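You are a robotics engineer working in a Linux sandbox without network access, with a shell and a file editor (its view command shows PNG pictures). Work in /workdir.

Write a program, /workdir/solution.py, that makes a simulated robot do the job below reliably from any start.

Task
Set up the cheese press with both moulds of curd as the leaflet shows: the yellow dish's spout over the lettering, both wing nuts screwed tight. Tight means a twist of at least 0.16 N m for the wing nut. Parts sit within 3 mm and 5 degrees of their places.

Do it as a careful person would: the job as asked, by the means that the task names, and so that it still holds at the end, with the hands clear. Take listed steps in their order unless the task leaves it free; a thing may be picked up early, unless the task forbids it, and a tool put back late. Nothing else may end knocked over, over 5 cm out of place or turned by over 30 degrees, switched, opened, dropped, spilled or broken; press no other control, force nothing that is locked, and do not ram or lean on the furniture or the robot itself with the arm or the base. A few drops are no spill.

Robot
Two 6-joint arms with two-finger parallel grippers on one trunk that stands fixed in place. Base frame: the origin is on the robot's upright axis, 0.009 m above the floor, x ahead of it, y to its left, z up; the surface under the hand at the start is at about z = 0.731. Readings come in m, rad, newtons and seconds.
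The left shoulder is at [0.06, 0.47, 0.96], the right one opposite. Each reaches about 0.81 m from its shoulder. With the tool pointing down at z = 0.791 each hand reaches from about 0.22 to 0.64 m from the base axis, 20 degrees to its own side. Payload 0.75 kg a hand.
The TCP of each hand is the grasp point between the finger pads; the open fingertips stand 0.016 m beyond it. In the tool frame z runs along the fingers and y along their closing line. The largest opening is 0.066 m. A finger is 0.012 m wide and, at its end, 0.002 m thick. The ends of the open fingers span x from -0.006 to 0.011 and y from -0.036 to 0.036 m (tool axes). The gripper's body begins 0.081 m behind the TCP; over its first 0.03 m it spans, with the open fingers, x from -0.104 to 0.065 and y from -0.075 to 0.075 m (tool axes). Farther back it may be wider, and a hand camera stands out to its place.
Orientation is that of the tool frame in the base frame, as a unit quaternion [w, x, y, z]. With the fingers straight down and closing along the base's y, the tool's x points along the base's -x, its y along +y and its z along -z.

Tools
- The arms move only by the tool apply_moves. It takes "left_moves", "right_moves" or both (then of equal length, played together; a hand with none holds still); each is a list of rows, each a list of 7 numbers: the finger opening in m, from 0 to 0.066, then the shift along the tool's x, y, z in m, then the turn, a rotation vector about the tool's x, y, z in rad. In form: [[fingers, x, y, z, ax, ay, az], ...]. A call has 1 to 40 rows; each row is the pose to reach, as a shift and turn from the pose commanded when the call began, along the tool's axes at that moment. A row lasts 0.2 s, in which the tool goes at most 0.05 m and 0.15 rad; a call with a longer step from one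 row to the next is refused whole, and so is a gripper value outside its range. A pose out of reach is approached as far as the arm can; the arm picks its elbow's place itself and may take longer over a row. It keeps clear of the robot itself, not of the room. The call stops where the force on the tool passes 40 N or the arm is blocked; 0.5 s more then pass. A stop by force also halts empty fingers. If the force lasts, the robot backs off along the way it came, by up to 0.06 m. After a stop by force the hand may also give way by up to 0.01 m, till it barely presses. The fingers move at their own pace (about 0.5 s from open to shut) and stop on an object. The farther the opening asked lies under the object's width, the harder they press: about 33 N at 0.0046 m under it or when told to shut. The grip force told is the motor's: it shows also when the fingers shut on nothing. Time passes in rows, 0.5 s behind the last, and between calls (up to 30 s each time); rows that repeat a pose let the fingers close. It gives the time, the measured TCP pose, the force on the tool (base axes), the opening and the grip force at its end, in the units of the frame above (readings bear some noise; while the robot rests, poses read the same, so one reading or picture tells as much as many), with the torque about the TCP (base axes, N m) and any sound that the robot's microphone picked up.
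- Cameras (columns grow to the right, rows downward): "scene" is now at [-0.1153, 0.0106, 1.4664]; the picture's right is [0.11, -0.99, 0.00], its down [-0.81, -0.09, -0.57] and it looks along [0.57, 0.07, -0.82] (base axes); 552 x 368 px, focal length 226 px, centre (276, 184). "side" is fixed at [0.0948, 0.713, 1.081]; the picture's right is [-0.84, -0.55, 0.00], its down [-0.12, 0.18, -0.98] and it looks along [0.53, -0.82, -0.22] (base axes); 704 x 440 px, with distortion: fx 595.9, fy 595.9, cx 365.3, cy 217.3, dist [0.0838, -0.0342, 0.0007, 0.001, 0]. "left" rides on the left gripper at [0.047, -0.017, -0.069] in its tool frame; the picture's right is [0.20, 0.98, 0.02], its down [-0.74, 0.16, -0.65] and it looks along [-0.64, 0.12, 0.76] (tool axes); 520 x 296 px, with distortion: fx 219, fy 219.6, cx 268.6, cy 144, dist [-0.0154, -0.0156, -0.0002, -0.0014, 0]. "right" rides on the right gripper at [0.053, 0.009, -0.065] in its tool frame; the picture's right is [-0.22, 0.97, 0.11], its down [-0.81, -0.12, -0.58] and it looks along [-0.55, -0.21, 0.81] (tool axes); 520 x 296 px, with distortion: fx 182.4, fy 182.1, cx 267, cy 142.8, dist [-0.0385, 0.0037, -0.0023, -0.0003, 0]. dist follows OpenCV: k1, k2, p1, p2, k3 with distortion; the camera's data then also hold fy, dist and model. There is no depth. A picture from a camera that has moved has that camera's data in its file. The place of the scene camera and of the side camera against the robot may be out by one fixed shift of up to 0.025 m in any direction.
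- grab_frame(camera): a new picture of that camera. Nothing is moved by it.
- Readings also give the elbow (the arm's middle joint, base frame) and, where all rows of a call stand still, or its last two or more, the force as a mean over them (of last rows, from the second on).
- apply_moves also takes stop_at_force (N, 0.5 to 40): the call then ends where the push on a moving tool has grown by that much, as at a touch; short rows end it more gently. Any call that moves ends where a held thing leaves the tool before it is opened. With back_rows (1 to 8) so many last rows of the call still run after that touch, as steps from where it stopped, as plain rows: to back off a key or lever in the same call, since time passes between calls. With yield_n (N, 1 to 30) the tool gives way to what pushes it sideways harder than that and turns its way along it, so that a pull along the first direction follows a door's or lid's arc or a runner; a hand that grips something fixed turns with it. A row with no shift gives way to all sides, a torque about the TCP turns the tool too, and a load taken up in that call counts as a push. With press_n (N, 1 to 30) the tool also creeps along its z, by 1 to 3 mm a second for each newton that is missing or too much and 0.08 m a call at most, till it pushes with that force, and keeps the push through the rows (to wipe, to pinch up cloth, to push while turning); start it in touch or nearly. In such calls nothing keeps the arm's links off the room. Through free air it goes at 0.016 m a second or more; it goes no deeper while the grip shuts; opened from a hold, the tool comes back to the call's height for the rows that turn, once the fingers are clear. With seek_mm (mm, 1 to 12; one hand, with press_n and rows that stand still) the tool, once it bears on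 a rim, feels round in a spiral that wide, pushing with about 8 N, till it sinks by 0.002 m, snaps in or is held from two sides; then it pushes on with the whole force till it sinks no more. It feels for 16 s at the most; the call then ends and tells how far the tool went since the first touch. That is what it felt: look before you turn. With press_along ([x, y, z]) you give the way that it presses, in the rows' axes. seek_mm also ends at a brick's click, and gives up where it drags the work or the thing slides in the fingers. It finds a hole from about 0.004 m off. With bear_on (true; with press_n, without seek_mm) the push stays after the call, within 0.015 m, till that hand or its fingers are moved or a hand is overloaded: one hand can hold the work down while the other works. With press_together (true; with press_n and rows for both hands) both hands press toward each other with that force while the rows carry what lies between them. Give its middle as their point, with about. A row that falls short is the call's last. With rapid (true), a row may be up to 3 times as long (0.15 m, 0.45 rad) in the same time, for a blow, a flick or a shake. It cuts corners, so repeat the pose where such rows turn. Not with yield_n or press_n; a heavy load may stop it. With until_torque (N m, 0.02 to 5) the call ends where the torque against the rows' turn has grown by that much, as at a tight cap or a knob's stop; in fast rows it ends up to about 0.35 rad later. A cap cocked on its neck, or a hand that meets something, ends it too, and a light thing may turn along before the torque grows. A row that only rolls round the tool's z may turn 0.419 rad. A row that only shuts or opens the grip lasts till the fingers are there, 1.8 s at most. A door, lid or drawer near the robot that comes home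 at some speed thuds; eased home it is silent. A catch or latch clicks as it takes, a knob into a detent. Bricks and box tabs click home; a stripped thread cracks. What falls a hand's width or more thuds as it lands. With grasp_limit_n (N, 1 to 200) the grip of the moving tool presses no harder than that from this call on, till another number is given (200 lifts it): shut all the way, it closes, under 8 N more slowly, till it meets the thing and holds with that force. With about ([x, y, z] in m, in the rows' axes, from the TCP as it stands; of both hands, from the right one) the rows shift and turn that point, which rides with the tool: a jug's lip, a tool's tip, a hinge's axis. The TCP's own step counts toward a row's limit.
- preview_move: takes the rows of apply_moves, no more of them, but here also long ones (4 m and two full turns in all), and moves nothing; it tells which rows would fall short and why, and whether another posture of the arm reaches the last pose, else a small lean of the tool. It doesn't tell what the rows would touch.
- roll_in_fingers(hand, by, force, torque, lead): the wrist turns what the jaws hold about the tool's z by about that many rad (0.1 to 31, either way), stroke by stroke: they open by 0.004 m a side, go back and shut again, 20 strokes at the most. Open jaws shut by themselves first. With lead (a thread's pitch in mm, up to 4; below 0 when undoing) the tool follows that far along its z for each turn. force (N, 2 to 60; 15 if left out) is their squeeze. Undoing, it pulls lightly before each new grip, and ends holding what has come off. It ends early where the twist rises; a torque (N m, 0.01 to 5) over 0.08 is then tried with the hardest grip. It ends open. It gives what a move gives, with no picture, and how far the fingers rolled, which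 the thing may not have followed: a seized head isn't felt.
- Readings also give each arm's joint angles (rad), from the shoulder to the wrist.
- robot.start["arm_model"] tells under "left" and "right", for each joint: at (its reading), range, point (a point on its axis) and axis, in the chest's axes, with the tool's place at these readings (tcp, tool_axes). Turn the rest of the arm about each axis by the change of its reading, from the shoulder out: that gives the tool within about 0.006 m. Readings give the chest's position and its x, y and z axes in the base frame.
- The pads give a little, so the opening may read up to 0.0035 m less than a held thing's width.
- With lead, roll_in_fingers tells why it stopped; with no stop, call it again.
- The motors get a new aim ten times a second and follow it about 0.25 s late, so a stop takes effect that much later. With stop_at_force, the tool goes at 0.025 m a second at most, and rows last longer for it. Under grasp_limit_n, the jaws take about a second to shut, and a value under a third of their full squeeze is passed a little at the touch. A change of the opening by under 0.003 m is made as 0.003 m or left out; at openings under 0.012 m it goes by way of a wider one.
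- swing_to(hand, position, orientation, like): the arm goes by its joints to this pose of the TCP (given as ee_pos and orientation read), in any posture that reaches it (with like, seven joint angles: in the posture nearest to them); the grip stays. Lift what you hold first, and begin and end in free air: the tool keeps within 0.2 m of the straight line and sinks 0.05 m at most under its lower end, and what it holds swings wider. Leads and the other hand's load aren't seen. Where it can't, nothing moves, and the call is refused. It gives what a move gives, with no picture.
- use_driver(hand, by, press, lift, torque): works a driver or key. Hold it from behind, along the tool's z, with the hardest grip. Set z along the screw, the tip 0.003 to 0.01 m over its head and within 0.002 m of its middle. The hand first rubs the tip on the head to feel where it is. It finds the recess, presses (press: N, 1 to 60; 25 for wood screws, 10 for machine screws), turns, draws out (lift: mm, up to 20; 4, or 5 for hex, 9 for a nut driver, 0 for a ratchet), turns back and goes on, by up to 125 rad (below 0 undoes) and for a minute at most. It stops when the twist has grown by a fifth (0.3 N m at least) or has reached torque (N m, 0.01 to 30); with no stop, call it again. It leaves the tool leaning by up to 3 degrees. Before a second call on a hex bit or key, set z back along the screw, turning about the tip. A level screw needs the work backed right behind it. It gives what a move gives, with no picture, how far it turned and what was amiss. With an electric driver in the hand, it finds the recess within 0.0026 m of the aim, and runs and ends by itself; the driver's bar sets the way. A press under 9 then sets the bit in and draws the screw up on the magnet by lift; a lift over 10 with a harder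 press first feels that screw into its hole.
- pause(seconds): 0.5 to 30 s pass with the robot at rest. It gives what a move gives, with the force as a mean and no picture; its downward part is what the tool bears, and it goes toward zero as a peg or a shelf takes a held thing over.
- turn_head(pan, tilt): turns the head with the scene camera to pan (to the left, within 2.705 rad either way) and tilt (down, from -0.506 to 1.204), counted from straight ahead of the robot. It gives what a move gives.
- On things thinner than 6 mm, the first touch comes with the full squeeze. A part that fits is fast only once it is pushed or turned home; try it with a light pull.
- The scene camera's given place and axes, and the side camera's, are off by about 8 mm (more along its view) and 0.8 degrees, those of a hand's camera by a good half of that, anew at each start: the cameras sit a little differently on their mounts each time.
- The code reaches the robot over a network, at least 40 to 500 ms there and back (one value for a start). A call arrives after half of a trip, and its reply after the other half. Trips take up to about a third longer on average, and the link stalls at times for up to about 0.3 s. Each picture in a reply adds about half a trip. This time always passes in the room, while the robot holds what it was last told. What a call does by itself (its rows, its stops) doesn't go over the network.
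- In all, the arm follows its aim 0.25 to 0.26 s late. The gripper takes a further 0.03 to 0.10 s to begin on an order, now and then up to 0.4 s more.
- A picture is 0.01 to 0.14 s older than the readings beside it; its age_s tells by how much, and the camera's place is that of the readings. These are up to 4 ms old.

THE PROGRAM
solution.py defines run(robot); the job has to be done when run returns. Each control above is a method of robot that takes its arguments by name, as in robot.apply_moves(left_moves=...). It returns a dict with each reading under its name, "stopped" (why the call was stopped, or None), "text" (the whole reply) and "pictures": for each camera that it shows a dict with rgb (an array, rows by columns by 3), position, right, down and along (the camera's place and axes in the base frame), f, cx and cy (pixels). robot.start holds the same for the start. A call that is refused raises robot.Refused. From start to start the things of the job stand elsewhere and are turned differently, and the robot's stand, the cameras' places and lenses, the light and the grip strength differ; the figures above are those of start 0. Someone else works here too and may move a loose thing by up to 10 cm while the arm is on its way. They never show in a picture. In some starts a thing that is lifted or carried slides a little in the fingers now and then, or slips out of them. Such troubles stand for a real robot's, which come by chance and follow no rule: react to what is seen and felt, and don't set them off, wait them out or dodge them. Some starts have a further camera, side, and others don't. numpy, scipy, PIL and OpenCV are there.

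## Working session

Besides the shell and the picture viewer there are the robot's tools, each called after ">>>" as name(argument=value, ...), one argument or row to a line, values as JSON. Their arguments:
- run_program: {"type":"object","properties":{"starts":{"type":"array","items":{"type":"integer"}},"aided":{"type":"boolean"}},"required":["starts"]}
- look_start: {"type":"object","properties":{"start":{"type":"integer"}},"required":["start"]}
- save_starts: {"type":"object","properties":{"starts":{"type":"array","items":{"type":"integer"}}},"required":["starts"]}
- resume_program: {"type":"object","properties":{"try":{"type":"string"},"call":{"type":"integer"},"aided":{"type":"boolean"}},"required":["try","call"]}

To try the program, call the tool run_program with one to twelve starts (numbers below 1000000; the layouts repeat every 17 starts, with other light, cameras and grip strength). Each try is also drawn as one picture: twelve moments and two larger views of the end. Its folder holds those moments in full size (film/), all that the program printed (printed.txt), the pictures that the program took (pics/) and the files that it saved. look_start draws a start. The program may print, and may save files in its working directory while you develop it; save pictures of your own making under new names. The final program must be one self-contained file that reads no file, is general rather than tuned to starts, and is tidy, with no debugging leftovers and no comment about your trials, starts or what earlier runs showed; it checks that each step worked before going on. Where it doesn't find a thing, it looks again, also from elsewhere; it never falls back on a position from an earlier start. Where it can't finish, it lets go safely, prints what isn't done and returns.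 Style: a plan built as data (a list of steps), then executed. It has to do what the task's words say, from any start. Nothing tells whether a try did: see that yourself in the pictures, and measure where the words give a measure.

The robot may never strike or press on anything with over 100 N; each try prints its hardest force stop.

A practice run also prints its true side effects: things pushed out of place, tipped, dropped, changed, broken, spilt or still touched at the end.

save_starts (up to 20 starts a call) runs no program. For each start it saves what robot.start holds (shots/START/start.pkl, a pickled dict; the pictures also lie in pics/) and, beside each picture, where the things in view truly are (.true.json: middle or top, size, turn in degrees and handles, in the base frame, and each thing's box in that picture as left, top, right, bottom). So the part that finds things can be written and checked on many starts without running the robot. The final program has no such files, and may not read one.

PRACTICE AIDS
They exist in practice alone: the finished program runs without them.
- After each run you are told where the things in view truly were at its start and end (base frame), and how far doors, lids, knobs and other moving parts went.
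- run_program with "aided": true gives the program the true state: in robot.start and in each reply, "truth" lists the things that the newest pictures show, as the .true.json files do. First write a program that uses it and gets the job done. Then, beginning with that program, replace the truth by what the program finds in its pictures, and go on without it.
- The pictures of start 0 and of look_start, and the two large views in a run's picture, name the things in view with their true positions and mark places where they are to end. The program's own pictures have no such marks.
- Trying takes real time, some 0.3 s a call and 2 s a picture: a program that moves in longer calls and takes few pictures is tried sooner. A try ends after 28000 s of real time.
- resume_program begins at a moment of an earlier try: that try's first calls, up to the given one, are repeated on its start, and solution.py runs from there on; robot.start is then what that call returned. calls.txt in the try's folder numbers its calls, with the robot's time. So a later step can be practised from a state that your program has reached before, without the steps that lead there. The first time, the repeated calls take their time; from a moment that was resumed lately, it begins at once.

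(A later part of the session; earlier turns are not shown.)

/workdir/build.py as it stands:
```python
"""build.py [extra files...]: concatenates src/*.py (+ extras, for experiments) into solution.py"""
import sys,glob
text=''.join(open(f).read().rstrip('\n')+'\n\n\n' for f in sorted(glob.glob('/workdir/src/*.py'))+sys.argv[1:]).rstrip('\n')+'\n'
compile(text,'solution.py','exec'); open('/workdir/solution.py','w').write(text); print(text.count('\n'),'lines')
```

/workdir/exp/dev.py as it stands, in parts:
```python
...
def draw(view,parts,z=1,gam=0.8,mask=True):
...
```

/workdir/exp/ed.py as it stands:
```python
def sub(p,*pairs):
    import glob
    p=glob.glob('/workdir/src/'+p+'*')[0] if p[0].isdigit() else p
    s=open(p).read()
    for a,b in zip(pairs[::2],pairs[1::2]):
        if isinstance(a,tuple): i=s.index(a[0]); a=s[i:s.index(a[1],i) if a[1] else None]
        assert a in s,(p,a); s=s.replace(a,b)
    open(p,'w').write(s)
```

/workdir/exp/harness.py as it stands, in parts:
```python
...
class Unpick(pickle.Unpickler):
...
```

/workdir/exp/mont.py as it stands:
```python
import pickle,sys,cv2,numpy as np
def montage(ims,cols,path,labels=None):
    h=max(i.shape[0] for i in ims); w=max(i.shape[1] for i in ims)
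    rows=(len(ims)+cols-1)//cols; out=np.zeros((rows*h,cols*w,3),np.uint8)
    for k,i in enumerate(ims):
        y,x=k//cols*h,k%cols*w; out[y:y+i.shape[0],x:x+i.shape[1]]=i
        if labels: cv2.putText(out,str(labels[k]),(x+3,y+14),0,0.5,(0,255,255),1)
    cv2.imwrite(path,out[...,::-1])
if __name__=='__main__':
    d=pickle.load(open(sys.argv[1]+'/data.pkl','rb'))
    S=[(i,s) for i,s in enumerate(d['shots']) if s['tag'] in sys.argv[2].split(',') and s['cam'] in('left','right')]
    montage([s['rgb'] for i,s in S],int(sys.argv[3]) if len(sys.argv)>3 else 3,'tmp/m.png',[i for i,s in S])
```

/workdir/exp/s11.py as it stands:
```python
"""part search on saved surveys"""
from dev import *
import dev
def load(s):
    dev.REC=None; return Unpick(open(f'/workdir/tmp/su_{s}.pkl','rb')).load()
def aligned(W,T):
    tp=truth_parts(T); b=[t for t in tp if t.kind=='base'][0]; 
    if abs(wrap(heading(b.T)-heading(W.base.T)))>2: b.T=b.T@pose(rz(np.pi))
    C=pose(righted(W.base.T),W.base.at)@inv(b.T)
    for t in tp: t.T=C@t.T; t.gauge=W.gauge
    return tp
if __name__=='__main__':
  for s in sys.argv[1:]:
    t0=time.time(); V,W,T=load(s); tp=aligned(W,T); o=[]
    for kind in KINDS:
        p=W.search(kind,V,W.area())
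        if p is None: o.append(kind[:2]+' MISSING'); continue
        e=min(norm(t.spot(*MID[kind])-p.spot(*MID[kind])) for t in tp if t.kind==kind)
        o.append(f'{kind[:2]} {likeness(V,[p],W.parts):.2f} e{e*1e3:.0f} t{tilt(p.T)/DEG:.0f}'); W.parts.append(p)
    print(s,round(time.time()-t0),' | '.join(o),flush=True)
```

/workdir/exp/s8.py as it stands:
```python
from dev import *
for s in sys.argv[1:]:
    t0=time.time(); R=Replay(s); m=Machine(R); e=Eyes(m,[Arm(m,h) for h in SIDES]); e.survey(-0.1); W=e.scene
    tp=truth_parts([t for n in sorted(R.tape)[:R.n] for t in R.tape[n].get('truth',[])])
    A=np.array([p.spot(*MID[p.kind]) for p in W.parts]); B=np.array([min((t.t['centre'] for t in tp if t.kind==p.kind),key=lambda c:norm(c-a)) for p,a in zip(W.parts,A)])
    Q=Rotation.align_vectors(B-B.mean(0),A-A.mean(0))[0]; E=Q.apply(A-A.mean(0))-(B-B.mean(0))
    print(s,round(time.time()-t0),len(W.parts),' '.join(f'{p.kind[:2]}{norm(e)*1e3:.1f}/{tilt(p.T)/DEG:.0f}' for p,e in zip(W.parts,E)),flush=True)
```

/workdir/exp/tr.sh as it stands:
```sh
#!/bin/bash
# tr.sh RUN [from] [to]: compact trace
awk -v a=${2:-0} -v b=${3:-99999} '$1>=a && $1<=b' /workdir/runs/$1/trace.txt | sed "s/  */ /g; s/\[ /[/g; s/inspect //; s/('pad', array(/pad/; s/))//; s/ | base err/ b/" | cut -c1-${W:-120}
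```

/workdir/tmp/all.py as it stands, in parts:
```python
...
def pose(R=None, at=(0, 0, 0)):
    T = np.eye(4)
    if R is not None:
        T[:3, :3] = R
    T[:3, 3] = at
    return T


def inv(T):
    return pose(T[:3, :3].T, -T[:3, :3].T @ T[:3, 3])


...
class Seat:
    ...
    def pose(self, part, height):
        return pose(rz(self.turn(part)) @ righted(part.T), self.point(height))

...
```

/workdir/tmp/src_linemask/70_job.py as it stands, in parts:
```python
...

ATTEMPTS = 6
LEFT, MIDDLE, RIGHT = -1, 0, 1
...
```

```bash
cd /workdir; python build.py exp/harness.py exp/full.py; cd exp; cat dev.py; cat p7.py; cat s15.py s16.py; time python s8.py 028_start18 | tail -15; nproc; free -g
```

```text
2258 lines
"""offline helpers: load src into this namespace"""
import glob,pickle,time,sys,os
sys.path.insert(0,'/workdir/exp')
from mont import montage
exec(compile(''.join(open(f).read() for f in sorted(glob.glob('/workdir/src/*.py'))),'/workdir/tmp/all.py','exec'))
open('/workdir/tmp/all.py','w').write(''.join(open(f).read() for f in sorted(glob.glob('/workdir/src/*.py'))))
np.set_printoptions(precision=2,suppress=True,linewidth=170,legacy='1.25')
NAMES={'whey dish':'dish','filled curd mould':'mould','wooden follower':'follower','press beam':'beam','wing nut':'nut','cheese press base':'base','press parts board':'board'}
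MID=dict(dish=(0,-14.75,12),mould=(0,0,35),follower=(0,0,25),beam=(0,0,10),nut=(0,0,12),base=(0,0,87),board=(0,0,-2))
def draw(view,parts,z=1,gam=0.8,mask=True):
    im=(255*(view.image/255)**gam).astype(np.uint8)
    if mask: im[view.clear==0]=im[view.clear==0]*0.7+(0,0,70)
    im=cv2.resize(im,None,fx=z,fy=z,interpolation=cv2.INTER_CUBIC)
    for p in parts:
        L,uv,t,w=view.outline(p,parts)
        for u,tt in zip(uv,t):
            a=((u+.5)*z-.5)*16; cv2.line(im,tuple((a-tt*10).astype(int).tolist()),tuple((a+tt*10).astype(int).tolist()),(0,255,255),1,cv2.LINE_AA,4)
    return im
def stance_of(r,h,link):
    w,x,y,z=r[h+'_orientation']
    return Stance(link,np.delete(r[h+'_joint angles'],2)*link.signs,pose(Rotation.from_quat([x,y,z,w]).as_matrix(),r[h+'_ee_pos']),r[h+'_grip_width'])
def truth_parts(T):
    """T: list of truth dicts (may repeat) -> Parts"""
    out=[];seen=[]
    b=[t for t in T if t['name']=='press parts board']; g=Gauge(b[0]['size'][0]/.9 if b else .96)
    for t in T:
        if t['name'] not in NAMES: continue
        k=NAMES[t['name']]; c=np.array(t['centre'])
        if any(k==a and norm(c-d)<.01 for a,d in seen): continue
        seen.append((k,c)); R=rz(t['yaw']*DEG); p=Part(k,pose(R,c-R@np.array(MID[k])*MM*g.scale),g); p.t=t; out.append(p)
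    return out
exec(open('/workdir/exp/harness.py').read().split('def draw')[0])
np.set_printoptions(precision=2)
class Replay:
    class Refused(Exception): pass
    def __init__(s,run):
        s.dir=glob.glob('/workdir/runs/'+run)[0]; f=open(s.dir+'/tape.pkl','rb'); s.tape={}
        while True:
            try: n,r=pickle.load(f); s.tape[n]=r
            except EOFError: break
        s.n=s.n0=min(s.tape); s.start=s.tape[s.n]
        files=sorted((f for f in glob.glob(s.dir+'/pics/*.png') if not os.path.basename(f).startswith('000_')),key=lambda f:int(os.path.basename(f).split('_')[0]))
        shots=[n for n in sorted(s.tape) if n>s.n0 and s.tape[n]['pictures']]; s.files=dict(zip(shots,files[-len(shots):]))
    def reply(s,n):
        r=s.tape[n]
        return dict(r,pictures={c:dict(p,rgb=cv2.imread(s.files[n])[...,::-1]) for c,p in r['pictures'].items()}) if n in s.files else r
    def __getattr__(s,name):
        if name.startswith("__"): raise AttributeError(name)
        def f(**k): s.n+=1; return s.reply(s.n)
        return f
def restore(run,n):
    global REC; REC=Replay(run); REC.n=n; return Unpick(open(f'{REC.dir}/state{n}.pkl','rb')).load()
def views_at(H,ns):
    """hand views taken at these call numbers of the restored run"""
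    E=getattr(H,'eyes',H); out=[]
    for n in ns:
        [E.machine.readings.update(REC.tape[k]) for k in sorted(REC.tape) if k<n]; REC.n=n-1; cam=list(REC.tape[n]['pictures'])[0]; E.machine.robot=REC
        out.append(E.view([a for a in E.arms if a.side==cam][0]))
    return out
"""offline planning over the layouts, from the true places"""
from dev import *
import json
class FakeArm(Arm):
    def __init__(s,h,L): s.side=h; s.linkage=L; s.opening=OPEN; s.q0=station(s,*PARK)
    def stance(s): return Stance(s.linkage,s.q0,s.linkage.read_pose(s.q0),s.opening)
def world(s,rng):
    T=[]
    for f in glob.glob(f'/workdir/shots/{s}/pics/*.true.json'):
        j=json.load(open(f)); T+=j if isinstance(j,list) else j['things']
    tp=truth_parts(T); b=[t for t in tp if t.kind=='board'][0]; base=[t for t in tp if t.kind=='base'][0]
    W=Scene(b,base); W.parts+=[t for t in tp if t.kind not in('board','base')]
    W.leaflet=Part('leaflet',b.T@pose(rx(60*DEG),(0,.24,.12)),Gauge(1)); A=[]
    for h,m in zip(SIDES,MOUNTS):
        L=Linkage(h); L.errors[:6]=rng.uniform(-1,1,6)*[.03,.006,.012,.1,.05,.07]; L.mount=m; A.append(FakeArm(h,L))
    return W,A
import s11; V=s11.load('018_start0')[0]; MOUNTS=[V[1].stance.linkage.mount,V[9].stance.linkage.mount]
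def go(P,a,q):
    try: r=P.route(a,q); o=''
    except Setback: o='!'
    a.q0=q; return o
def plan(W,A):
    P=Planner(W,A); out=''
    for kind in('dish','mould','follower','beam','nut'):
        for side in ((0,) if kind in KEYED else (-1,1)):
            seat=Seat(W,kind,side); G=seat.goals(); out+=f'|{kind[:1]}'
            if not W.loose(kind): out+='?'; p=Part(kind,G[0],W.gauge); W.parts.append(p); W.seated[kind,side]=p; continue
            p=max(W.loose(kind),key=lambda p:side*W.base.local(p.at)[0])
            for leg in range(4):
                try: t=P.transfer(p,G,seat.rise)
                except Setback as e: out+=' NONE'; break
                a=t.arm; a.opening=t.grasp.opening; out+=f' {a.side[0]}{180-tilt(t.tool)/DEG:.0f}:{t.cost:.0f}'+(f'x{abs(apply(t.grasp.T,PAD)[0])*1e3:.0f}' if kind in KEYED else '')+(f'c{abs(np.arcsin(t.tool[2,1]))/DEG:.0f}' if kind=='beam' else '')
                out+=go(P,a,a.joints(shifted(t.tool,HOVER*UP))); a.load=p; a.hold=inv(t.grasp.T); a.opening=t.grasp.width
                rise=seat.rise if t.stopover is None else HOVER
                c,T=P.hold(a,t.grasp,p,G if t.stopover is None else [t.stopover],rise)
                out+=go(P,a,a.joints(shifted(T,rise*UP))); p.T=T@a.hold; a.load=None; a.opening=t.grasp.opening
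                out+=go(P,a,station(a,*PARK))
                if t.stopover is None: break
            p.T=G[0]; W.seated[kind,side]=p; P.tried.clear()
    class H: arms=A; scene=W; eyes=None; planner=P
    for side in (-1,1):
        try: S=Spanner(H,W.seated['nut',side]); out+=f'|T {S.arm.side[0]}{S.lean/DEG:.0f}/{S.stroke/DEG:.0f}'
        except Setback: out+='|T NONE'
    return out
if __name__=='__main__':
  for s in map(int,sys.argv[1:]):
    t0=time.time(); out=plan(*world(s,np.random.default_rng(s))); print(s%17,round(time.time()-t0),out,flush=True)
"""replay a take_stock; keep what the search got"""
from dev import *
import dev
class Done(Exception): pass
J=restore(sys.argv[1],int(sys.argv[2]))
def stop(s,kind,views,area):
    T=[t for n in range(int(sys.argv[2]),dev.REC.n+1) for t in dev.REC.tape[n].get('truth',[])][::-1]
    for v in views: v.__dict__.pop('field',None)
    dump((views,s.scene,T,kind,area),f'/workdir/tmp/se_{sys.argv[1]}_{sys.argv[2]}.pkl')
    montage([draw(v.without([s.scene.board,*s.scene.parts]),s.scene.parts,z=2) for v in views],2,'/workdir/tmp/m.png'); raise Done
Searcher.add_likeliest=stop
try: J.searcher.take_stock(True)
except Done: pass
from dev import *
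import dev
dev.REC=None
V,W,T,kind,area=Unpick(open(f'/workdir/tmp/se_{sys.argv[1]}.pkl','rb')).load()
print([(t['centre'],t['yaw'],t['tilt']) for t in T if NAMES.get(t['name'])==kind][:2])
for rests in (RESTS,TOPPLED):
  for h in (None,38,58,92,111,160):
    t0=time.time(); CONVINCING[kind]=0
    p=W.search(kind,V,area if h is None else around(W.base.at,.14),rests,h and level(W.base.spot(0,0,h)[2]))
    print(h,p and (p.spot(*MID[kind]),round(tilt(p.T)/DEG),round(likeness(V,[p],W.parts),2),[round(likeness([v],[p],W.parts),2) for v in V]),round(time.time()-t0,1))
028_start18 45 9 ba0.4/0 di0.6/0 be0.3/0 mo0.8/0 mo0.4/0 fo0.9/19 fo0.4/20 nu0.3/0 nu0.5/0
2
               total        used        free      shared  buff/cache   available
Mem:               3           0           3           0           0           3
Swap:              0           0           0
real	0m44.957s
user	0m45.095s
sys	0m0.590s
```

```bash
cd /workdir/exp; (python p7.py 17 18 19 20 21 22 23 24 25 > ../tmp/a.txt &) ; python p7.py 26 27 28 29 30 31 32 33 > ../tmp/b.txt; sleep 20; cat ../tmp/a.txt ../tmp/b.txt
```

```text
0 10 |d l8:8x0 r8:2x29|m l22:6 r15:0|m r0:0|f l38:8 r15:1|f r0:0|b r22:13x0c21|n r30:3|n r8:1|T r-50/90|T r-5/180
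1 10 |d l45:11x82|m r15:0|m r0:0|f l30:2|f r0:0|b r15:2x0c0|n r38:3|n r15:1|T l-35/90|T r0/180
2 11 |d l8:7x0 r8:2x0|m l53:11 r0:0|m r0:0|f r8:1|f r0:0|b r31:6x0c10|n r8:1|n r0:1|T r-15/90|T r0/180
3 10 |d l8:4x28|m l8:0|m r15:2|f l8:1|f r15:1|b l38:11x19c0|n r30:13 l0:0|n r15:1|T l0/180|T r-20/90
4 11 |d l8:6x0 r8:1x0|m r8:0|m r0:0|f l52:5|f l38:8 r0:0|b r34:8x0c16|n r22:2|n r0:0|T r-35/90|T r0/180
5 9 |d l0:7x0 r15:2x0|m l38:5|m r0:0|f l38:3|f r0:0|b r40:16x38c16|n r30:3|n r0:0|T l-45/90|T r0/180
6 10 |d l0:8x0 r8:2x28|m r15:0|m r0:0|f l38:3|f r30:2|b r36:13x19c21|n r30:3|n r0:0|T l-45/90|T r0/180
7 8 |d l8:5x29|m l30:1|m r15:2|f l15:1|f r22:1|b l36:25x77c21|n r53:10|n r15:7|T l-20/90|T r-20/90
8 11 |d l0:7x0 r8:2x30|m r15:0|m r0:0|f l30:2|f l52:5|b r30:24x116c0|n r0:7 l22:1|n r0:0|T l-40/90|T r0/180
9 9 |d l38:6x29|m l38:3|m l38:4|f r15:1|f r8:0|b r30:30x113c21|n r30:8|n r8:1|T l-30/90|T r0/180
10 9 |d l8:3x29|m r30:2|m r38:2|f l8:0|f l22:1|b l38:6x0c0|n r52:10|n r15:1|T l0/180|T r-25/90
11 11 |d l8:6x0 r8:0x0|m l68:8|m r0:0|f l52:6|f r0:0|b r25:4x0c10|n r22:2|n r0:0|T r-30/90|T r0/180
12 9 |d l30:7x30|m l38:2|m l38:3|f r15:1|f r0:0|b r36:10x0c21|n r30:9|n r0:0|T l-25/90|T r0/180
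13 11 |d r23:3x0|m r8:0|m r0:0|f l45:5|f l38:8 r0:0|b r22:17x79c0|n r30:7|n r0:0|T r-45/90|T r0/180
14 11 |d r45:12x82|m l0:5 r0:0|m r0:0|f l45:5|f r15:1|b r27:6x0c16|n r15:1|n r0:0|T r-25/90|T r0/180
15 7 |d l8:5x30|m l22:1|m r22:2|f l30:2|f r15:1|b r27:6x0c16|n r45:5|n r15:1|T l-15/90|T r-15/90
16 9 |d l38:11x29|m r15:0|m r0:0|f l30:2|f l45:4|b r30:4x0c0|n r30:7|n r0:0|T l-35/90|T r0/180
```

>>> run_program(
  starts=[28,29,30,31],
  aided=true,
)

```text
start 28: the program ran to its end; ended at 1063 s after 535 calls; force stops 0; side effects: none; picture: runs/031_start28/film.png
truly, at the start (base frame, m): whey dish middle [0.479, 0.184, 0.756], turned -125.0 degrees; filled curd mould middle [0.676, 0.128, 0.778], turned -14.0 degrees; wooden follower middle [0.679, 0.204, 0.768], turned 23.0 degrees; filled curd mould middle [0.369, -0.491, 0.778], turned 145.0 degrees; wooden follower middle [0.477, -0.341, 0.768], turned -26.0 degrees; press beam middle [0.637, -0.167, 0.754], turned 85.0 degrees; wing nut middle [0.567, -0.326, 0.756], turned 51.0 degrees; wing nut middle [0.499, -0.493, 0.756], turned -63.0 degrees; cheese press base middle [0.495, -0.159, 0.827], turned -94.0 degrees; press parts board middle [0.533, -0.162, 0.743], turned -94.0 degrees; leaflet middle [0.8, -0.171, 0.866], turned -94.0 degrees
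truly, at the end (base frame, m): whey dish middle [0.474, -0.156, 0.789], turned -91.0 degrees; filled curd mould middle [0.49, -0.117, 0.816], turned -80.0 degrees; wooden follower middle [0.49, -0.118, 0.854], turned 55.0 degrees; filled curd mould middle [0.487, -0.196, 0.816], turned -121.0 degrees; wooden follower middle [0.487, -0.197, 0.854], turned 4.0 degrees; press beam middle [0.487, -0.157, 0.887], turned 89.0 degrees; wing nut middle [0.49, -0.054, 0.909], turned -1.0 degrees; wing nut middle [0.485, -0.26, 0.914], turned -25.0 degrees
Could not screw the left wing nut tight: the right arm was stopped: stopped in row 2 (right hand): the held thing left the tool; the commanded pose is now the measured one.
Could not screw the right wing nut tight: the press is no longer where it was.
Could not screw the right wing nut tight: the press is no longer where it was.
Could not screw the right wing nut tight: the press is no longer where it was.
Could not screw the right wing nut tight: the press is no longer where it was.
Could not screw the right wing nut tight: no clear way for the right arm.
Could not screw the right wing nut tight: no clear way for the right arm.
undone ['screw the right wing nut tight']

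start 29: the program ran to its end; ended at 1398 s after 667 calls; force stops 0; side effects: none; picture: runs/031_start29/film.png
truly, at the start (base frame, m): whey dish middle [0.392, 0.23, 0.755], turned 178.0 degrees; filled curd mould middle [0.642, 0.235, 0.778], turned 70.0 degrees; wooden follower middle [0.427, -0.362, 0.768], turned -41.0 degrees; filled curd mould middle [0.516, 0.302, 0.778], turned -140.0 degrees; wooden follower middle [0.388, -0.225, 0.768], turned -165.0 degrees; press beam middle [0.617, -0.076, 0.753], turned 99.0 degrees; wing nut middle [0.64, -0.245, 0.755], turned -58.0 degrees; wing nut middle [0.509, -0.4, 0.755], turned -154.0 degrees; cheese press base middle [0.48, -0.054, 0.83], turned -90.0 degrees; press parts board middle [0.52, -0.054, 0.741], turned -90.0 degrees
truly, at the end (base frame, m): whey dish middle [0.467, -0.057, 0.79], turned -91.0 degrees; filled curd mould middle [0.481, -0.099, 0.818], turned 79.0 degrees; wooden follower middle [0.482, -0.1, 0.858], turned 148.0 degrees; filled curd mould middle [0.483, -0.016, 0.818], turned -14.0 degrees; wooden follower middle [0.482, -0.016, 0.858], turned -46.0 degrees; press beam middle [0.481, -0.057, 0.892], turned 89.0 degrees; wing nut middle [0.482, 0.052, 0.915], turned -163.0 degrees; wing nut middle [0.479, -0.163, 0.92], turned 168.0 degrees
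Could not stand the right mould in the dish: the mould is no longer where it was.
Could not put a follower on the left curd: the right arm was stopped: stopped in row 8 (right hand): the held thing left the tool; the commanded pose is now the measured one.
Could not put a follower on the left curd: the right arm was stopped: stopped in row 2 (right hand): the held thing left the tool; the commanded pose is now the measured one.
Could not put a follower on the left curd: the right arm was stopped: stopped in row 7 (right hand): the held thing left the tool; the commanded pose is now the measured one.
Could not put a follower on the left curd: the follower has shifted.
Could not put a follower on the right curd: the right arm was stopped: stopped in row 7 (right hand): the held thing left the tool; the commanded pose is now the measured one.
Could not screw the right wing nut tight: the press is no longer where it was.
Could not screw the right wing nut tight: the press is no longer where it was.
Could not screw the right wing nut tight: the press is no longer where it was.
Could not screw the right wing nut tight: the press is no longer where it was.
Could not screw the right wing nut tight: Non-positive determinant (left-handed or null coordinate frame) in rotation matrix 0: [[ 1.6e+21 -7.8e+19 -1.8e+20]
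 [-7.8e+19  3.8e+18  8.9e+18]
 [-1.8e+20  8.9e+18  2.1e+19]]..
Could not screw the right wing nut tight: Non-positive determinant (left-handed or null coordinate frame) in rotation matrix 0: [[ 2.2e+42 -1.1e+41 -2.5e+41]
 [-1.1e+41  5.3e+39  1.2e+40]
 [-2.5e+41  1.2e+40  2.8e+40]]..
undone ['screw the right wing nut tight']

start 30: the program ran to its end; ended at 1034 s after 520 calls; force stops 0; side effects: none; picture: runs/031_start30/film.png
truly, at the start (base frame, m): whey dish middle [0.388, 0.114, 0.764], turned -149.0 degrees; filled curd mould middle [0.441, -0.329, 0.789], turned -147.0 degrees; wooden follower middle [0.651, 0.1, 0.779], turned -21.0 degrees; filled curd mould middle [0.5, -0.495, 0.789], turned 154.0 degrees; wooden follower middle [0.555, 0.127, 0.779], turned 46.0 degrees; press beam middle [0.619, -0.122, 0.764], turned 90.0 degrees; wing nut middle [0.533, -0.321, 0.766], turned 23.0 degrees; wing nut middle [0.597, -0.509, 0.766], turned -63.0 degrees; cheese press base middle [0.507, -0.134, 0.841], turned -92.0 degrees; press parts board middle [0.547, -0.136, 0.752], turned -92.0 degrees; oak tile frame middle [0.362, -0.128, 0.661], turned -92.0 degrees; tile parts board middle [0.402, -0.129, 0.651], turned -92.0 degrees
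truly, at the end (base frame, m): whey dish middle [0.488, -0.131, 0.801], turned -91.0 degrees; filled curd mould middle [0.503, -0.089, 0.829], turned 134.0 degrees; wooden follower middle [0.502, -0.172, 0.868], turned -122.0 degrees; filled curd mould middle [0.502, -0.172, 0.829], turned 86.0 degrees; wooden follower middle [0.504, -0.089, 0.868], turned -39.0 degrees; press beam middle [0.503, -0.132, 0.903], turned 89.0 degrees; wing nut middle [0.504, -0.024, 0.926], turned 99.0 degrees; wing nut middle [0.502, -0.239, 0.933], turned -106.0 degrees
Could not screw the left wing nut tight: the press is no longer where it was.
Could not screw the left wing nut tight: the press is no longer where it was.
Could not screw the left wing nut tight: the press is no longer where it was.
Could not screw the left wing nut tight: the press is no longer where it was.
Could not screw the left wing nut tight: the press is no longer where it was.
Could not screw the left wing nut tight: the press is no longer where it was.
undone ['screw the left wing nut tight']

start 31: the program ran to its end; ended at 1210 s after 560 calls; force stops 0; side effects: none; picture: runs/031_start31/film.png
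truly, at the start (base frame, m): whey dish middle [0.397, 0.149, 0.754], turned -13.0 degrees; filled curd mould middle [0.547, 0.264, 0.777], turned -149.0 degrees; wooden follower middle [0.475, -0.329, 0.767], turned -59.0 degrees; filled curd mould middle [0.386, -0.521, 0.777], turned -166.0 degrees; wooden follower middle [0.67, 0.205, 0.767], turned 118.0 degrees; press beam middle [0.635, -0.134, 0.752], turned 93.0 degrees; wing nut middle [0.634, -0.33, 0.754], turned 60.0 degrees; wing nut middle [0.56, -0.529, 0.754], turned 178.0 degrees; cheese press base middle [0.488, -0.158, 0.829], turned -89.0 degrees; press parts board middle [0.527, -0.157, 0.74], turned -89.0 degrees
truly, at the end (base frame, m): whey dish middle [0.469, -0.155, 0.789], turned -88.0 degrees; filled curd mould middle [0.482, -0.112, 0.817], turned 80.0 degrees; wooden follower middle [0.484, -0.196, 0.856], turned -110.0 degrees; filled curd mould middle [0.484, -0.196, 0.817], turned -95.0 degrees; wooden follower middle [0.481, -0.112, 0.856], turned 91.0 degrees; press beam middle [0.483, -0.155, 0.891], turned 92.0 degrees; wing nut middle [0.481, -0.047, 0.913], turned -92.0 degrees; wing nut middle [0.488, -0.261, 0.919], turned 158.0 degrees
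Could not put a wing nut on the right stud: cannot see the nut in the fingers.
Could not screw the right wing nut tight: the press is no longer where it was.
Could not screw the right wing nut tight: the press is no longer where it was.
Could not screw the right wing nut tight: the press is no longer where it was.
Could not screw the right wing nut tight: the press is no longer where it was.
Could not screw the right wing nut tight: the press is no longer where it was.
Could not screw the right wing nut tight: no arm can turn the nut.
undone ['screw the right wing nut tight']
```

```bash
cd /workdir; grep -E "####|SETBACK|LOST|SEARCH|lettering" runs/031_start29/trace.txt | cut -c1-190; W=130 exp/tr.sh 031_start30 440 520 | grep -v -E "locate" | head -70
```

```text
0 ####  find the press and its parts clock 0.0 cpu 0 real 0
62 lettering 0.50
62 ####  put the dish on the base, spout over the lettering clock 68.1 cpu 47 real 127
95 ####  stand the left mould in the dish clock 144.8 cpu 50 real 192
126 ####  stand the right mould in the dish clock 200.0 cpu 52 real 247
130 LOST mould [645.9 228.6 743.1]
130 SETBACK Setback('the mould is no longer where it was') ['fit:1810', 'pick:1712']
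130 ####  stand the right mould in the dish clock 214.9 cpu 53 real 257
140 SEARCH mould [(array([560.4, 183.9, 743.2]), 0, 0.6)] [([0.557, 0.193, 0.778], 70.0, 0), ([0.481, -0.013, 0.818], -13.0, 0)]
167 ####  put a follower on the left curd clock 290.4 cpu 59 real 326
180 SETBACK Stopped('the right arm was stopped: stopped in row 8 (right hand): the held thing left the tool; the commanded pose is now the measured one') ['fit:1812', 'insert:1776', 'carry:1
181 LOST follower [ 405.2 -171.2  860.3]
183 ####  put a follower on the left curd clock 320.0 cpu 60 real 347
193 SEARCH follower [] [([0.427, -0.362, 0.768], -41.0, 0), ([0.364, -0.237, 0.756], 94.0, 128)]
234 SEARCH follower [(array([ 377.3, -226.8,  772.5]), 128, 0.57)] [([0.427, -0.362, 0.768], -41.0, 0), ([0.364, -0.237, 0.756], 94.0, 128)]
240 SETBACK Stopped('the right arm was stopped: stopped in row 2 (right hand): the held thing left the tool; the commanded pose is now the measured one') ['fit:1810', 'pick:1716', 'grip:1214
242 ####  put a follower on the left curd clock 528.8 cpu 89 real 511
256 SETBACK Stopped('the right arm was stopped: stopped in row 7 (right hand): the held thing left the tool; the commanded pose is now the measured one') ['fit:1810', 'pick:1720', 'rise:1194
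257 LOST follower [ 383.9 -220.4  813.1]
259 ####  put a follower on the left curd clock 562.8 cpu 95 real 551
268 SEARCH follower [(array([ 382.3, -216.8,  771.7]), 127, 0.65)] [([0.427, -0.362, 0.768], -41.0, 0), ([0.364, -0.212, 0.756], 34.0, 128)]
273 SETBACK Setback('the follower has shifted') ['fit:1810', 'pick:1714']
274 ####  put a follower on the left curd clock 611.1 cpu 103 real 592
320 ####  put a follower on the right curd clock 692.1 cpu 114 real 680
331 SETBACK Stopped('the right arm was stopped: stopped in row 7 (right hand): the held thing left the tool; the commanded pose is now the measured one') ['fit:1810', 'pick:1720', 'rise:1194
332 LOST follower [ 424.5 -364.9  784.3]
334 ####  put a follower on the right curd clock 723.0 cpu 115 real 701
344 SEARCH follower [(array([ 422.9, -365.9,  743.2]), 0, 0.87)] [([0.427, -0.363, 0.768], -41.0, 0), ([0.482, -0.014, 0.858], -46.0, 0)]
373 ####  lower the beam over the studs clock 804.9 cpu 122 real 777
404 ####  put a wing nut on the left stud clock 859.3 cpu 127 real 837
435 ####  put a wing nut on the right stud clock 908.6 cpu 131 real 886
466 ####  screw the left wing nut tight clock 961.1 cpu 135 real 938
628 ####  screw the right wing nut tight clock 1281.0 cpu 148 real 1301
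645 SETBACK Setback('the press is no longer where it was') ['tighten:2064', 'tlook:2242', 'look:2018', 'inspect:1584']
645 ####  screw the right wing nut tight clock 1329.3 cpu 151 real 1349
651 SETBACK Setback('the press is no longer where it was') ['tighten:2056', 'approach:2025', 'tlook:2242', 'look:2018', 'inspect:1584']
651 ####  screw the right wing nut tight clock 1345.3 cpu 153 real 1360
655 SETBACK Setback('the press is no longer where it was') ['tighten:2056', 'approach:2025', 'tlook:2242', 'look:2018', 'inspect:1584']
655 ####  screw the right wing nut tight clock 1359.3 cpu 156 real 1371
659 SETBACK Setback('the press is no longer where it was') ['tighten:2056', 'approach:2025', 'tlook:2242', 'look:2018', 'inspect:1584']
659 ####  screw the right wing nut tight clock 1373.1 cpu 158 real 1382
665 SETBACK ValueError('Non-positive determinant (left-handed or null coordinate frame) in rotation matrix 0: [[ 1.6e+21 -7.8e+19 -1.8e+20]\n [-7.8e+19  3.8e+18  8.9e+18]\n [-1.8e+20  8.9e+1
665 ####  screw the right wing nut tight clock 1389.5 cpu 159 real 1392
667 SETBACK ValueError('Non-positive determinant (left-handed or null coordinate frame) in rotation matrix 0: [[ 2.2e+42 -1.1e+41 -2.5e+41]\n [-1.1e+41  5.3e+39  1.2e+40]\n [-2.5e+41  1.2e+4
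667 #### end cpu 159 real 1396
440 nut 0.69 [-105. 0.1 164.2] 85.3 err [-1.2 1.1 -0.1] tilt 0.9/0 b [-0.3 3.8 -1.6]
440 gap 4.1 [0.508, -0.025, 0.928] rel 88
443 turn right lean -45 w 50.5 by 87 False
446 nut 0.5 [-104.2 -0.1 164.5] -0.1 err [-1.4 -0.4 1.4] tilt 1.4/0 b [-0.3 2.9 -1.5]
446 gap 4.4 [0.508, -0.025, 0.927] rel 1
449 turn right lean -45 w 3.4 by 91 False
452 nut 0.68 [-104.9 -0.3 163.7] 88.5 err [-1.3 0.8 0.6] tilt 1.0/0 b [-0.2 3.5 -1.5]
452 gap 3.8 [0.508, -0.025, 0.927] rel 89
455 turn right lean -45 w 50.5 by 90 False
458 nut 0.46 [-104.6 -0.5 163.5] -0.8 err [-1. 0.7 0.4] tilt 0.9/0 b [-0.4 3.6 -1.4]
458 gap 3.2 [0.507, -0.025, 0.927] rel 179
461 turn right lean -45 w 3.4 by 91 False
464 nut 0.65 [-105.4 0.1 163. ] 85.6 err [-1.3 0.4 0.9] tilt 2.1/0 b [-0.9 3.3 -1.3]
464 gap 3.4 [0.507, -0.024, 0.926] rel 88
467 turn right lean -45 w 50.5 by 88 False
470 nut 0.48 [-104.1 -0.4 162.8] -0.6 err [-1.8 -0.7 1. ] tilt 0.9/0 b [0.2 3.8 -1.2]
470 gap 1.8 [0.507, -0.024, 0.926] rel 0
473 turn right lean -45 w 3.4 by 91 False
476 nut 0.66 [-103.9 -0.4 162.6] 86.7 err [-0.9 0.8 -0.2] tilt 2.7/0 b [-0.4 4.8 -1.7]
476 gap 4.1 [0.506, -0.024, 0.926] rel 88
479 turn right lean -45 w 50.5 by 82 True
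482 nut 0.61 [-105.4 -0.1 162.1] 9.5 err [-1. -1.1 1.3] tilt 1.3/0 b [0.7 2.7 -1.1]
482 gap -0.6 [0.506, -0.024, 0.926] rel 9
487 turn right lean -45 w 50.5 by 11 False
490 nut 0.52 [-100. -1.7 163.3] 9.7 err [-1. 0.3 -0.1] tilt 1.3/0 b [-0.4 7.7 -1.5]
490 gap 8.0 [0.504, -0.024, 0.926] rel 10
494 turn right lean -45 w 50.5 by 10 False
497 SETBACK Setback('the press is no longer where it was') ['tighten:2064', 'tlook:2242', 'look:2018', 'inspect:1584']
497 #### screw the left wing nut tight clock 950.8 cpu 94 real 1087
501 SETBACK Setback('the press is no longer where it was') ['tighten:2056', 'approach:2025', 'tlook:2242', 'look:2018', 'inspect:1
501 #### screw the left wing nut tight clock 965.2 cpu 95 real 1097
505 SETBACK Setback('the press is no longer where it was') ['tighten:2056', 'approach:2025', 'tlook:2242', 'look:2018', 'inspect:1
505 #### screw the left wing nut tight clock 979.4 cpu 97 real 1108
509 SETBACK Setback('the press is no longer where it was') ['tighten:2056', 'approach:2025', 'tlook:2242', 'look:2018', 'inspect:1
509 #### screw the left wing nut tight clock 993.5 cpu 98 real 1118
513 SETBACK Setback('the press is no longer where it was') ['tighten:2056', 'approach:2025', 'tlook:2242', 'look:2018', 'inspect:1
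514 #### screw the left wing nut tight clock 1010.4 cpu 100 real 1131
518 SETBACK Setback('the press is no longer where it was') ['tighten:2056', 'approach:2025', 'tlook:2242', 'look:2018', 'inspect:1
520 #### end cpu 102 real 1147
```

```bash
cd /workdir/exp; python - <<'E'
from ed import sub
sub('00','''def inv(T):
    return pose(T[:3, :3].T, -T[:3, :3].T @ T[:3, 3])


''','','from scipy.ndimage','from numpy.linalg import inv\nfrom scipy.ndimage')
sub('20','np.linalg.inv(normal)','inv(normal)')
E
cat > s18.py <<'E'
from dev import *
import dev
dev.REC=None
V,W,T,kind,area=Unpick(open(f'/workdir/tmp/se_{sys.argv[1]}.pkl','rb')).load()
montage([draw(v,[],z=1.5,mask=False) for v in V],2,'/workdir/tmp/m.png')
E
python s18.py 029_start23_404; ls ../tmp/se_*; grep -h "held thing" ../runs/0*/log.txt | cut -c1-200 | tail -30
```

```text
../tmp/se_029_start23_404.pkl
90 apply_moves right {'right_moves': 15} 144.5 stopped in row 10 (right hand): the held thing left the tool; the commanded pose is now the measured one [0.4789, -0.3126, 0.9279] [1.8, 0.9, 0.1] [-0.01
116 apply_moves right {'right_moves': 15} 187.9 stopped in row 3 (right hand): the held thing left the tool; the commanded pose is now the measured one [0.4813, -0.3172, 0.9209] [2.5, 0.2, 0.2] [-0.04
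123 apply_moves right {'right_moves': 2} 195.8 stopped in row 2 (right hand): the held thing left the tool; the commanded pose is now the measured one [0.4855, -0.32, 0.9233] [1.2, 0.3, -0.7] [0.02, -
586 apply_moves right {'right_moves': 15} 1042.8 stopped in row 3 (right hand): the held thing left the tool; the commanded pose is now the measured one [0.5527, -0.0408, 0.9344] [-6.3, -4.6, -1.6] [0
389 apply_moves right {'right_moves': 15} 716.4 stopped in row 11 (right hand): the held thing left the tool; the commanded pose is now the measured one [0.5472, -0.0423, 0.9437] [2.7, 4.2, 1.5] [-0.2
544 apply_moves right {'right_moves': 5, 'until_torque': 0.2} 1078.3 stopped in row 3 (right hand): the held thing left the tool; the commanded pose is now the measured one [0.5195, -0.0335, 0.9464] [
67 apply_moves left {'left_moves': 7} 114.2 stopped in row 7 (left hand): the held thing left the tool; the commanded pose is now the measured one [0.4919, 0.3212, 0.8154] [-1.5, 0.3, -0.5] [-0.06, -0
67 apply_moves left {'left_moves': 26} 125.3 stopped in row 4 (left hand): the held thing left the tool; the commanded pose is now the measured one [0.309, 0.1774, 0.9048] [-2.7, 1.1, -0.3] [-0.07, -0
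401 apply_moves left {'left_moves': 40} 780.1 stopped in row 26 (left hand): the held thing left the tool; the commanded pose is now the measured one [0.4284, -0.0348, 0.9386] [-6.6, 8.9, -2.4] [-0.21
76 apply_moves left {'left_moves': 2} 137.2 stopped in row 1 (left hand): the held thing left the tool; the commanded pose is now the measured one [0.4441, 0.1552, 0.8108] [-2.6, 3.0, 1.2] [-0.22, -0.
99 apply_moves left {'left_moves': 29} 199.5 stopped in row 8 (left hand): the held thing left the tool; the commanded pose is now the measured one [0.4328, 0.1009, 0.8408] [1.6, -1.1, 0.1] [0.15, 0.0
172 apply_moves right {'right_moves': 7} 381.1 stopped in row 7 (right hand): the held thing left the tool; the commanded pose is now the measured one [0.3566, -0.1909, 0.8453] [0.7, 1.5, 1.4] [-0.19,
308 apply_moves right {'right_moves': 26} 683.1 stopped in row 10 (right hand): the held thing left the tool; the commanded pose is now the measured one [0.4012, -0.0874, 0.9108] [-1.2, 0.0, 0.3] [-0.
488 apply_moves right {'right_moves': 2} 952.5 stopped in row 2 (right hand): the held thing left the tool; the commanded pose is now the measured one [0.4962, -0.0583, 0.944] [-2.3, -1.3, -1.6] [0.16
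180 apply_moves right {'right_moves': 24} 316.0 stopped in row 8 (right hand): the held thing left the tool; the commanded pose is now the measured one [0.4086, -0.1634, 0.9068] [1.9, 1.5, 0.8] [-0.08
240 apply_moves right {'right_moves': 2} 525.9 stopped in row 2 (right hand): the held thing left the tool; the commanded pose is now the measured one [0.3592, -0.226, 0.7674] [-0.8, -2.1, 0.8] [0.17,
256 apply_moves right {'right_moves': 7} 558.9 stopped in row 7 (right hand): the held thing left the tool; the commanded pose is now the measured one [0.3547, -0.2062, 0.8064] [0.8, 2.1, -0.7] [-0.21
331 apply_moves right {'right_moves': 7} 719.1 stopped in row 7 (right hand): the held thing left the tool; the commanded pose is now the measured one [0.4264, -0.3613, 0.8294] [0.3, 0.3, 0.1] [-0.08,
487 apply_moves right {'right_moves': 3, 'until_torque': 0.2} 932.6 stopped in row 3 (right hand): the held thing left the tool; the commanded pose is now the measured one [0.5021, -0.0279, 0.9482] [-
512 apply_moves right {'right_moves': 17, 'until_torque': 0.2} 1086.8 stopped in row 4 (right hand): the held thing left the tool; the commanded pose is now the measured one [0.4727, -0.069, 0.9453] [
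```

View /workdir/tmp/m.png

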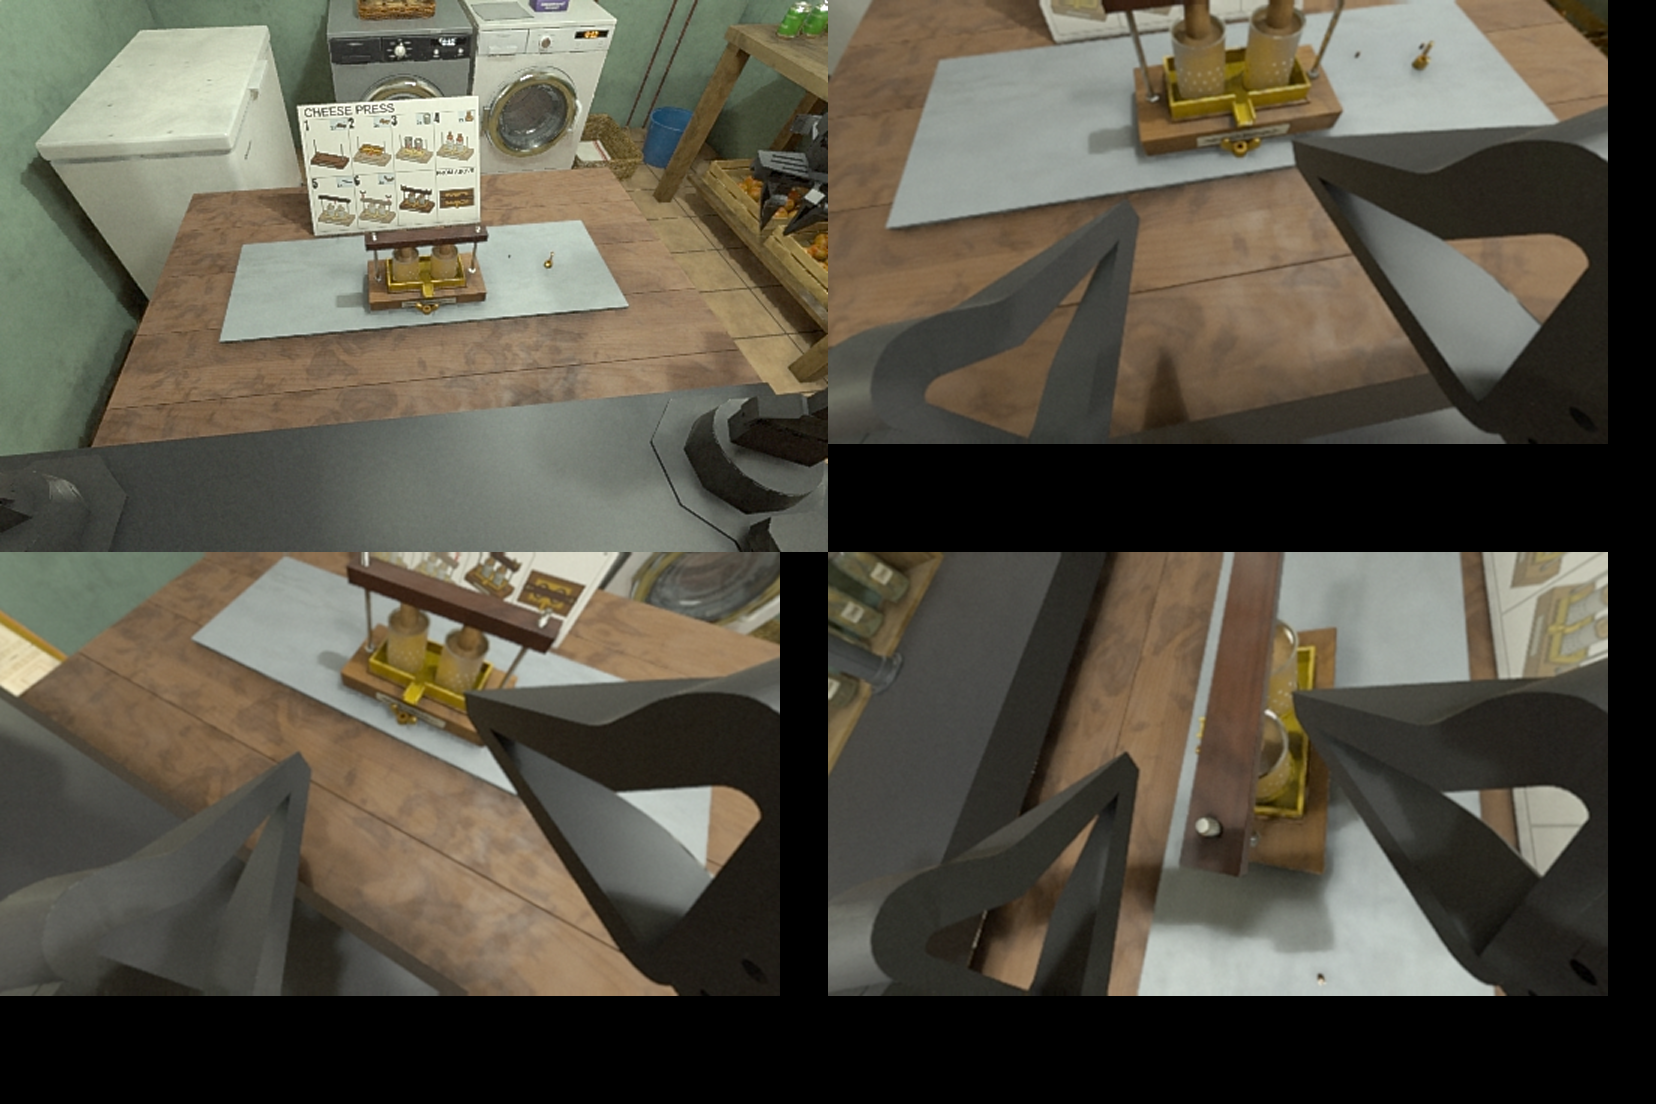

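```bash
cd /workdir; sed -i 's/^ATTEMPTS = 6/ATTEMPTS = 12/' src/70_job.py; sed -i 's/np.linalg.inv(/inv(/' src/*.py; python build.py exp/harness.py exp/full.py; cd exp; python s8.py 028_start18 | tail -1
```

```text
2255 lines
028_start18 39 9 ba0.4/0 di0.6/0 be0.3/0 mo0.8/0 mo0.4/0 fo0.9/19 fo0.4/20 nu0.3/0 nu0.5/0
```

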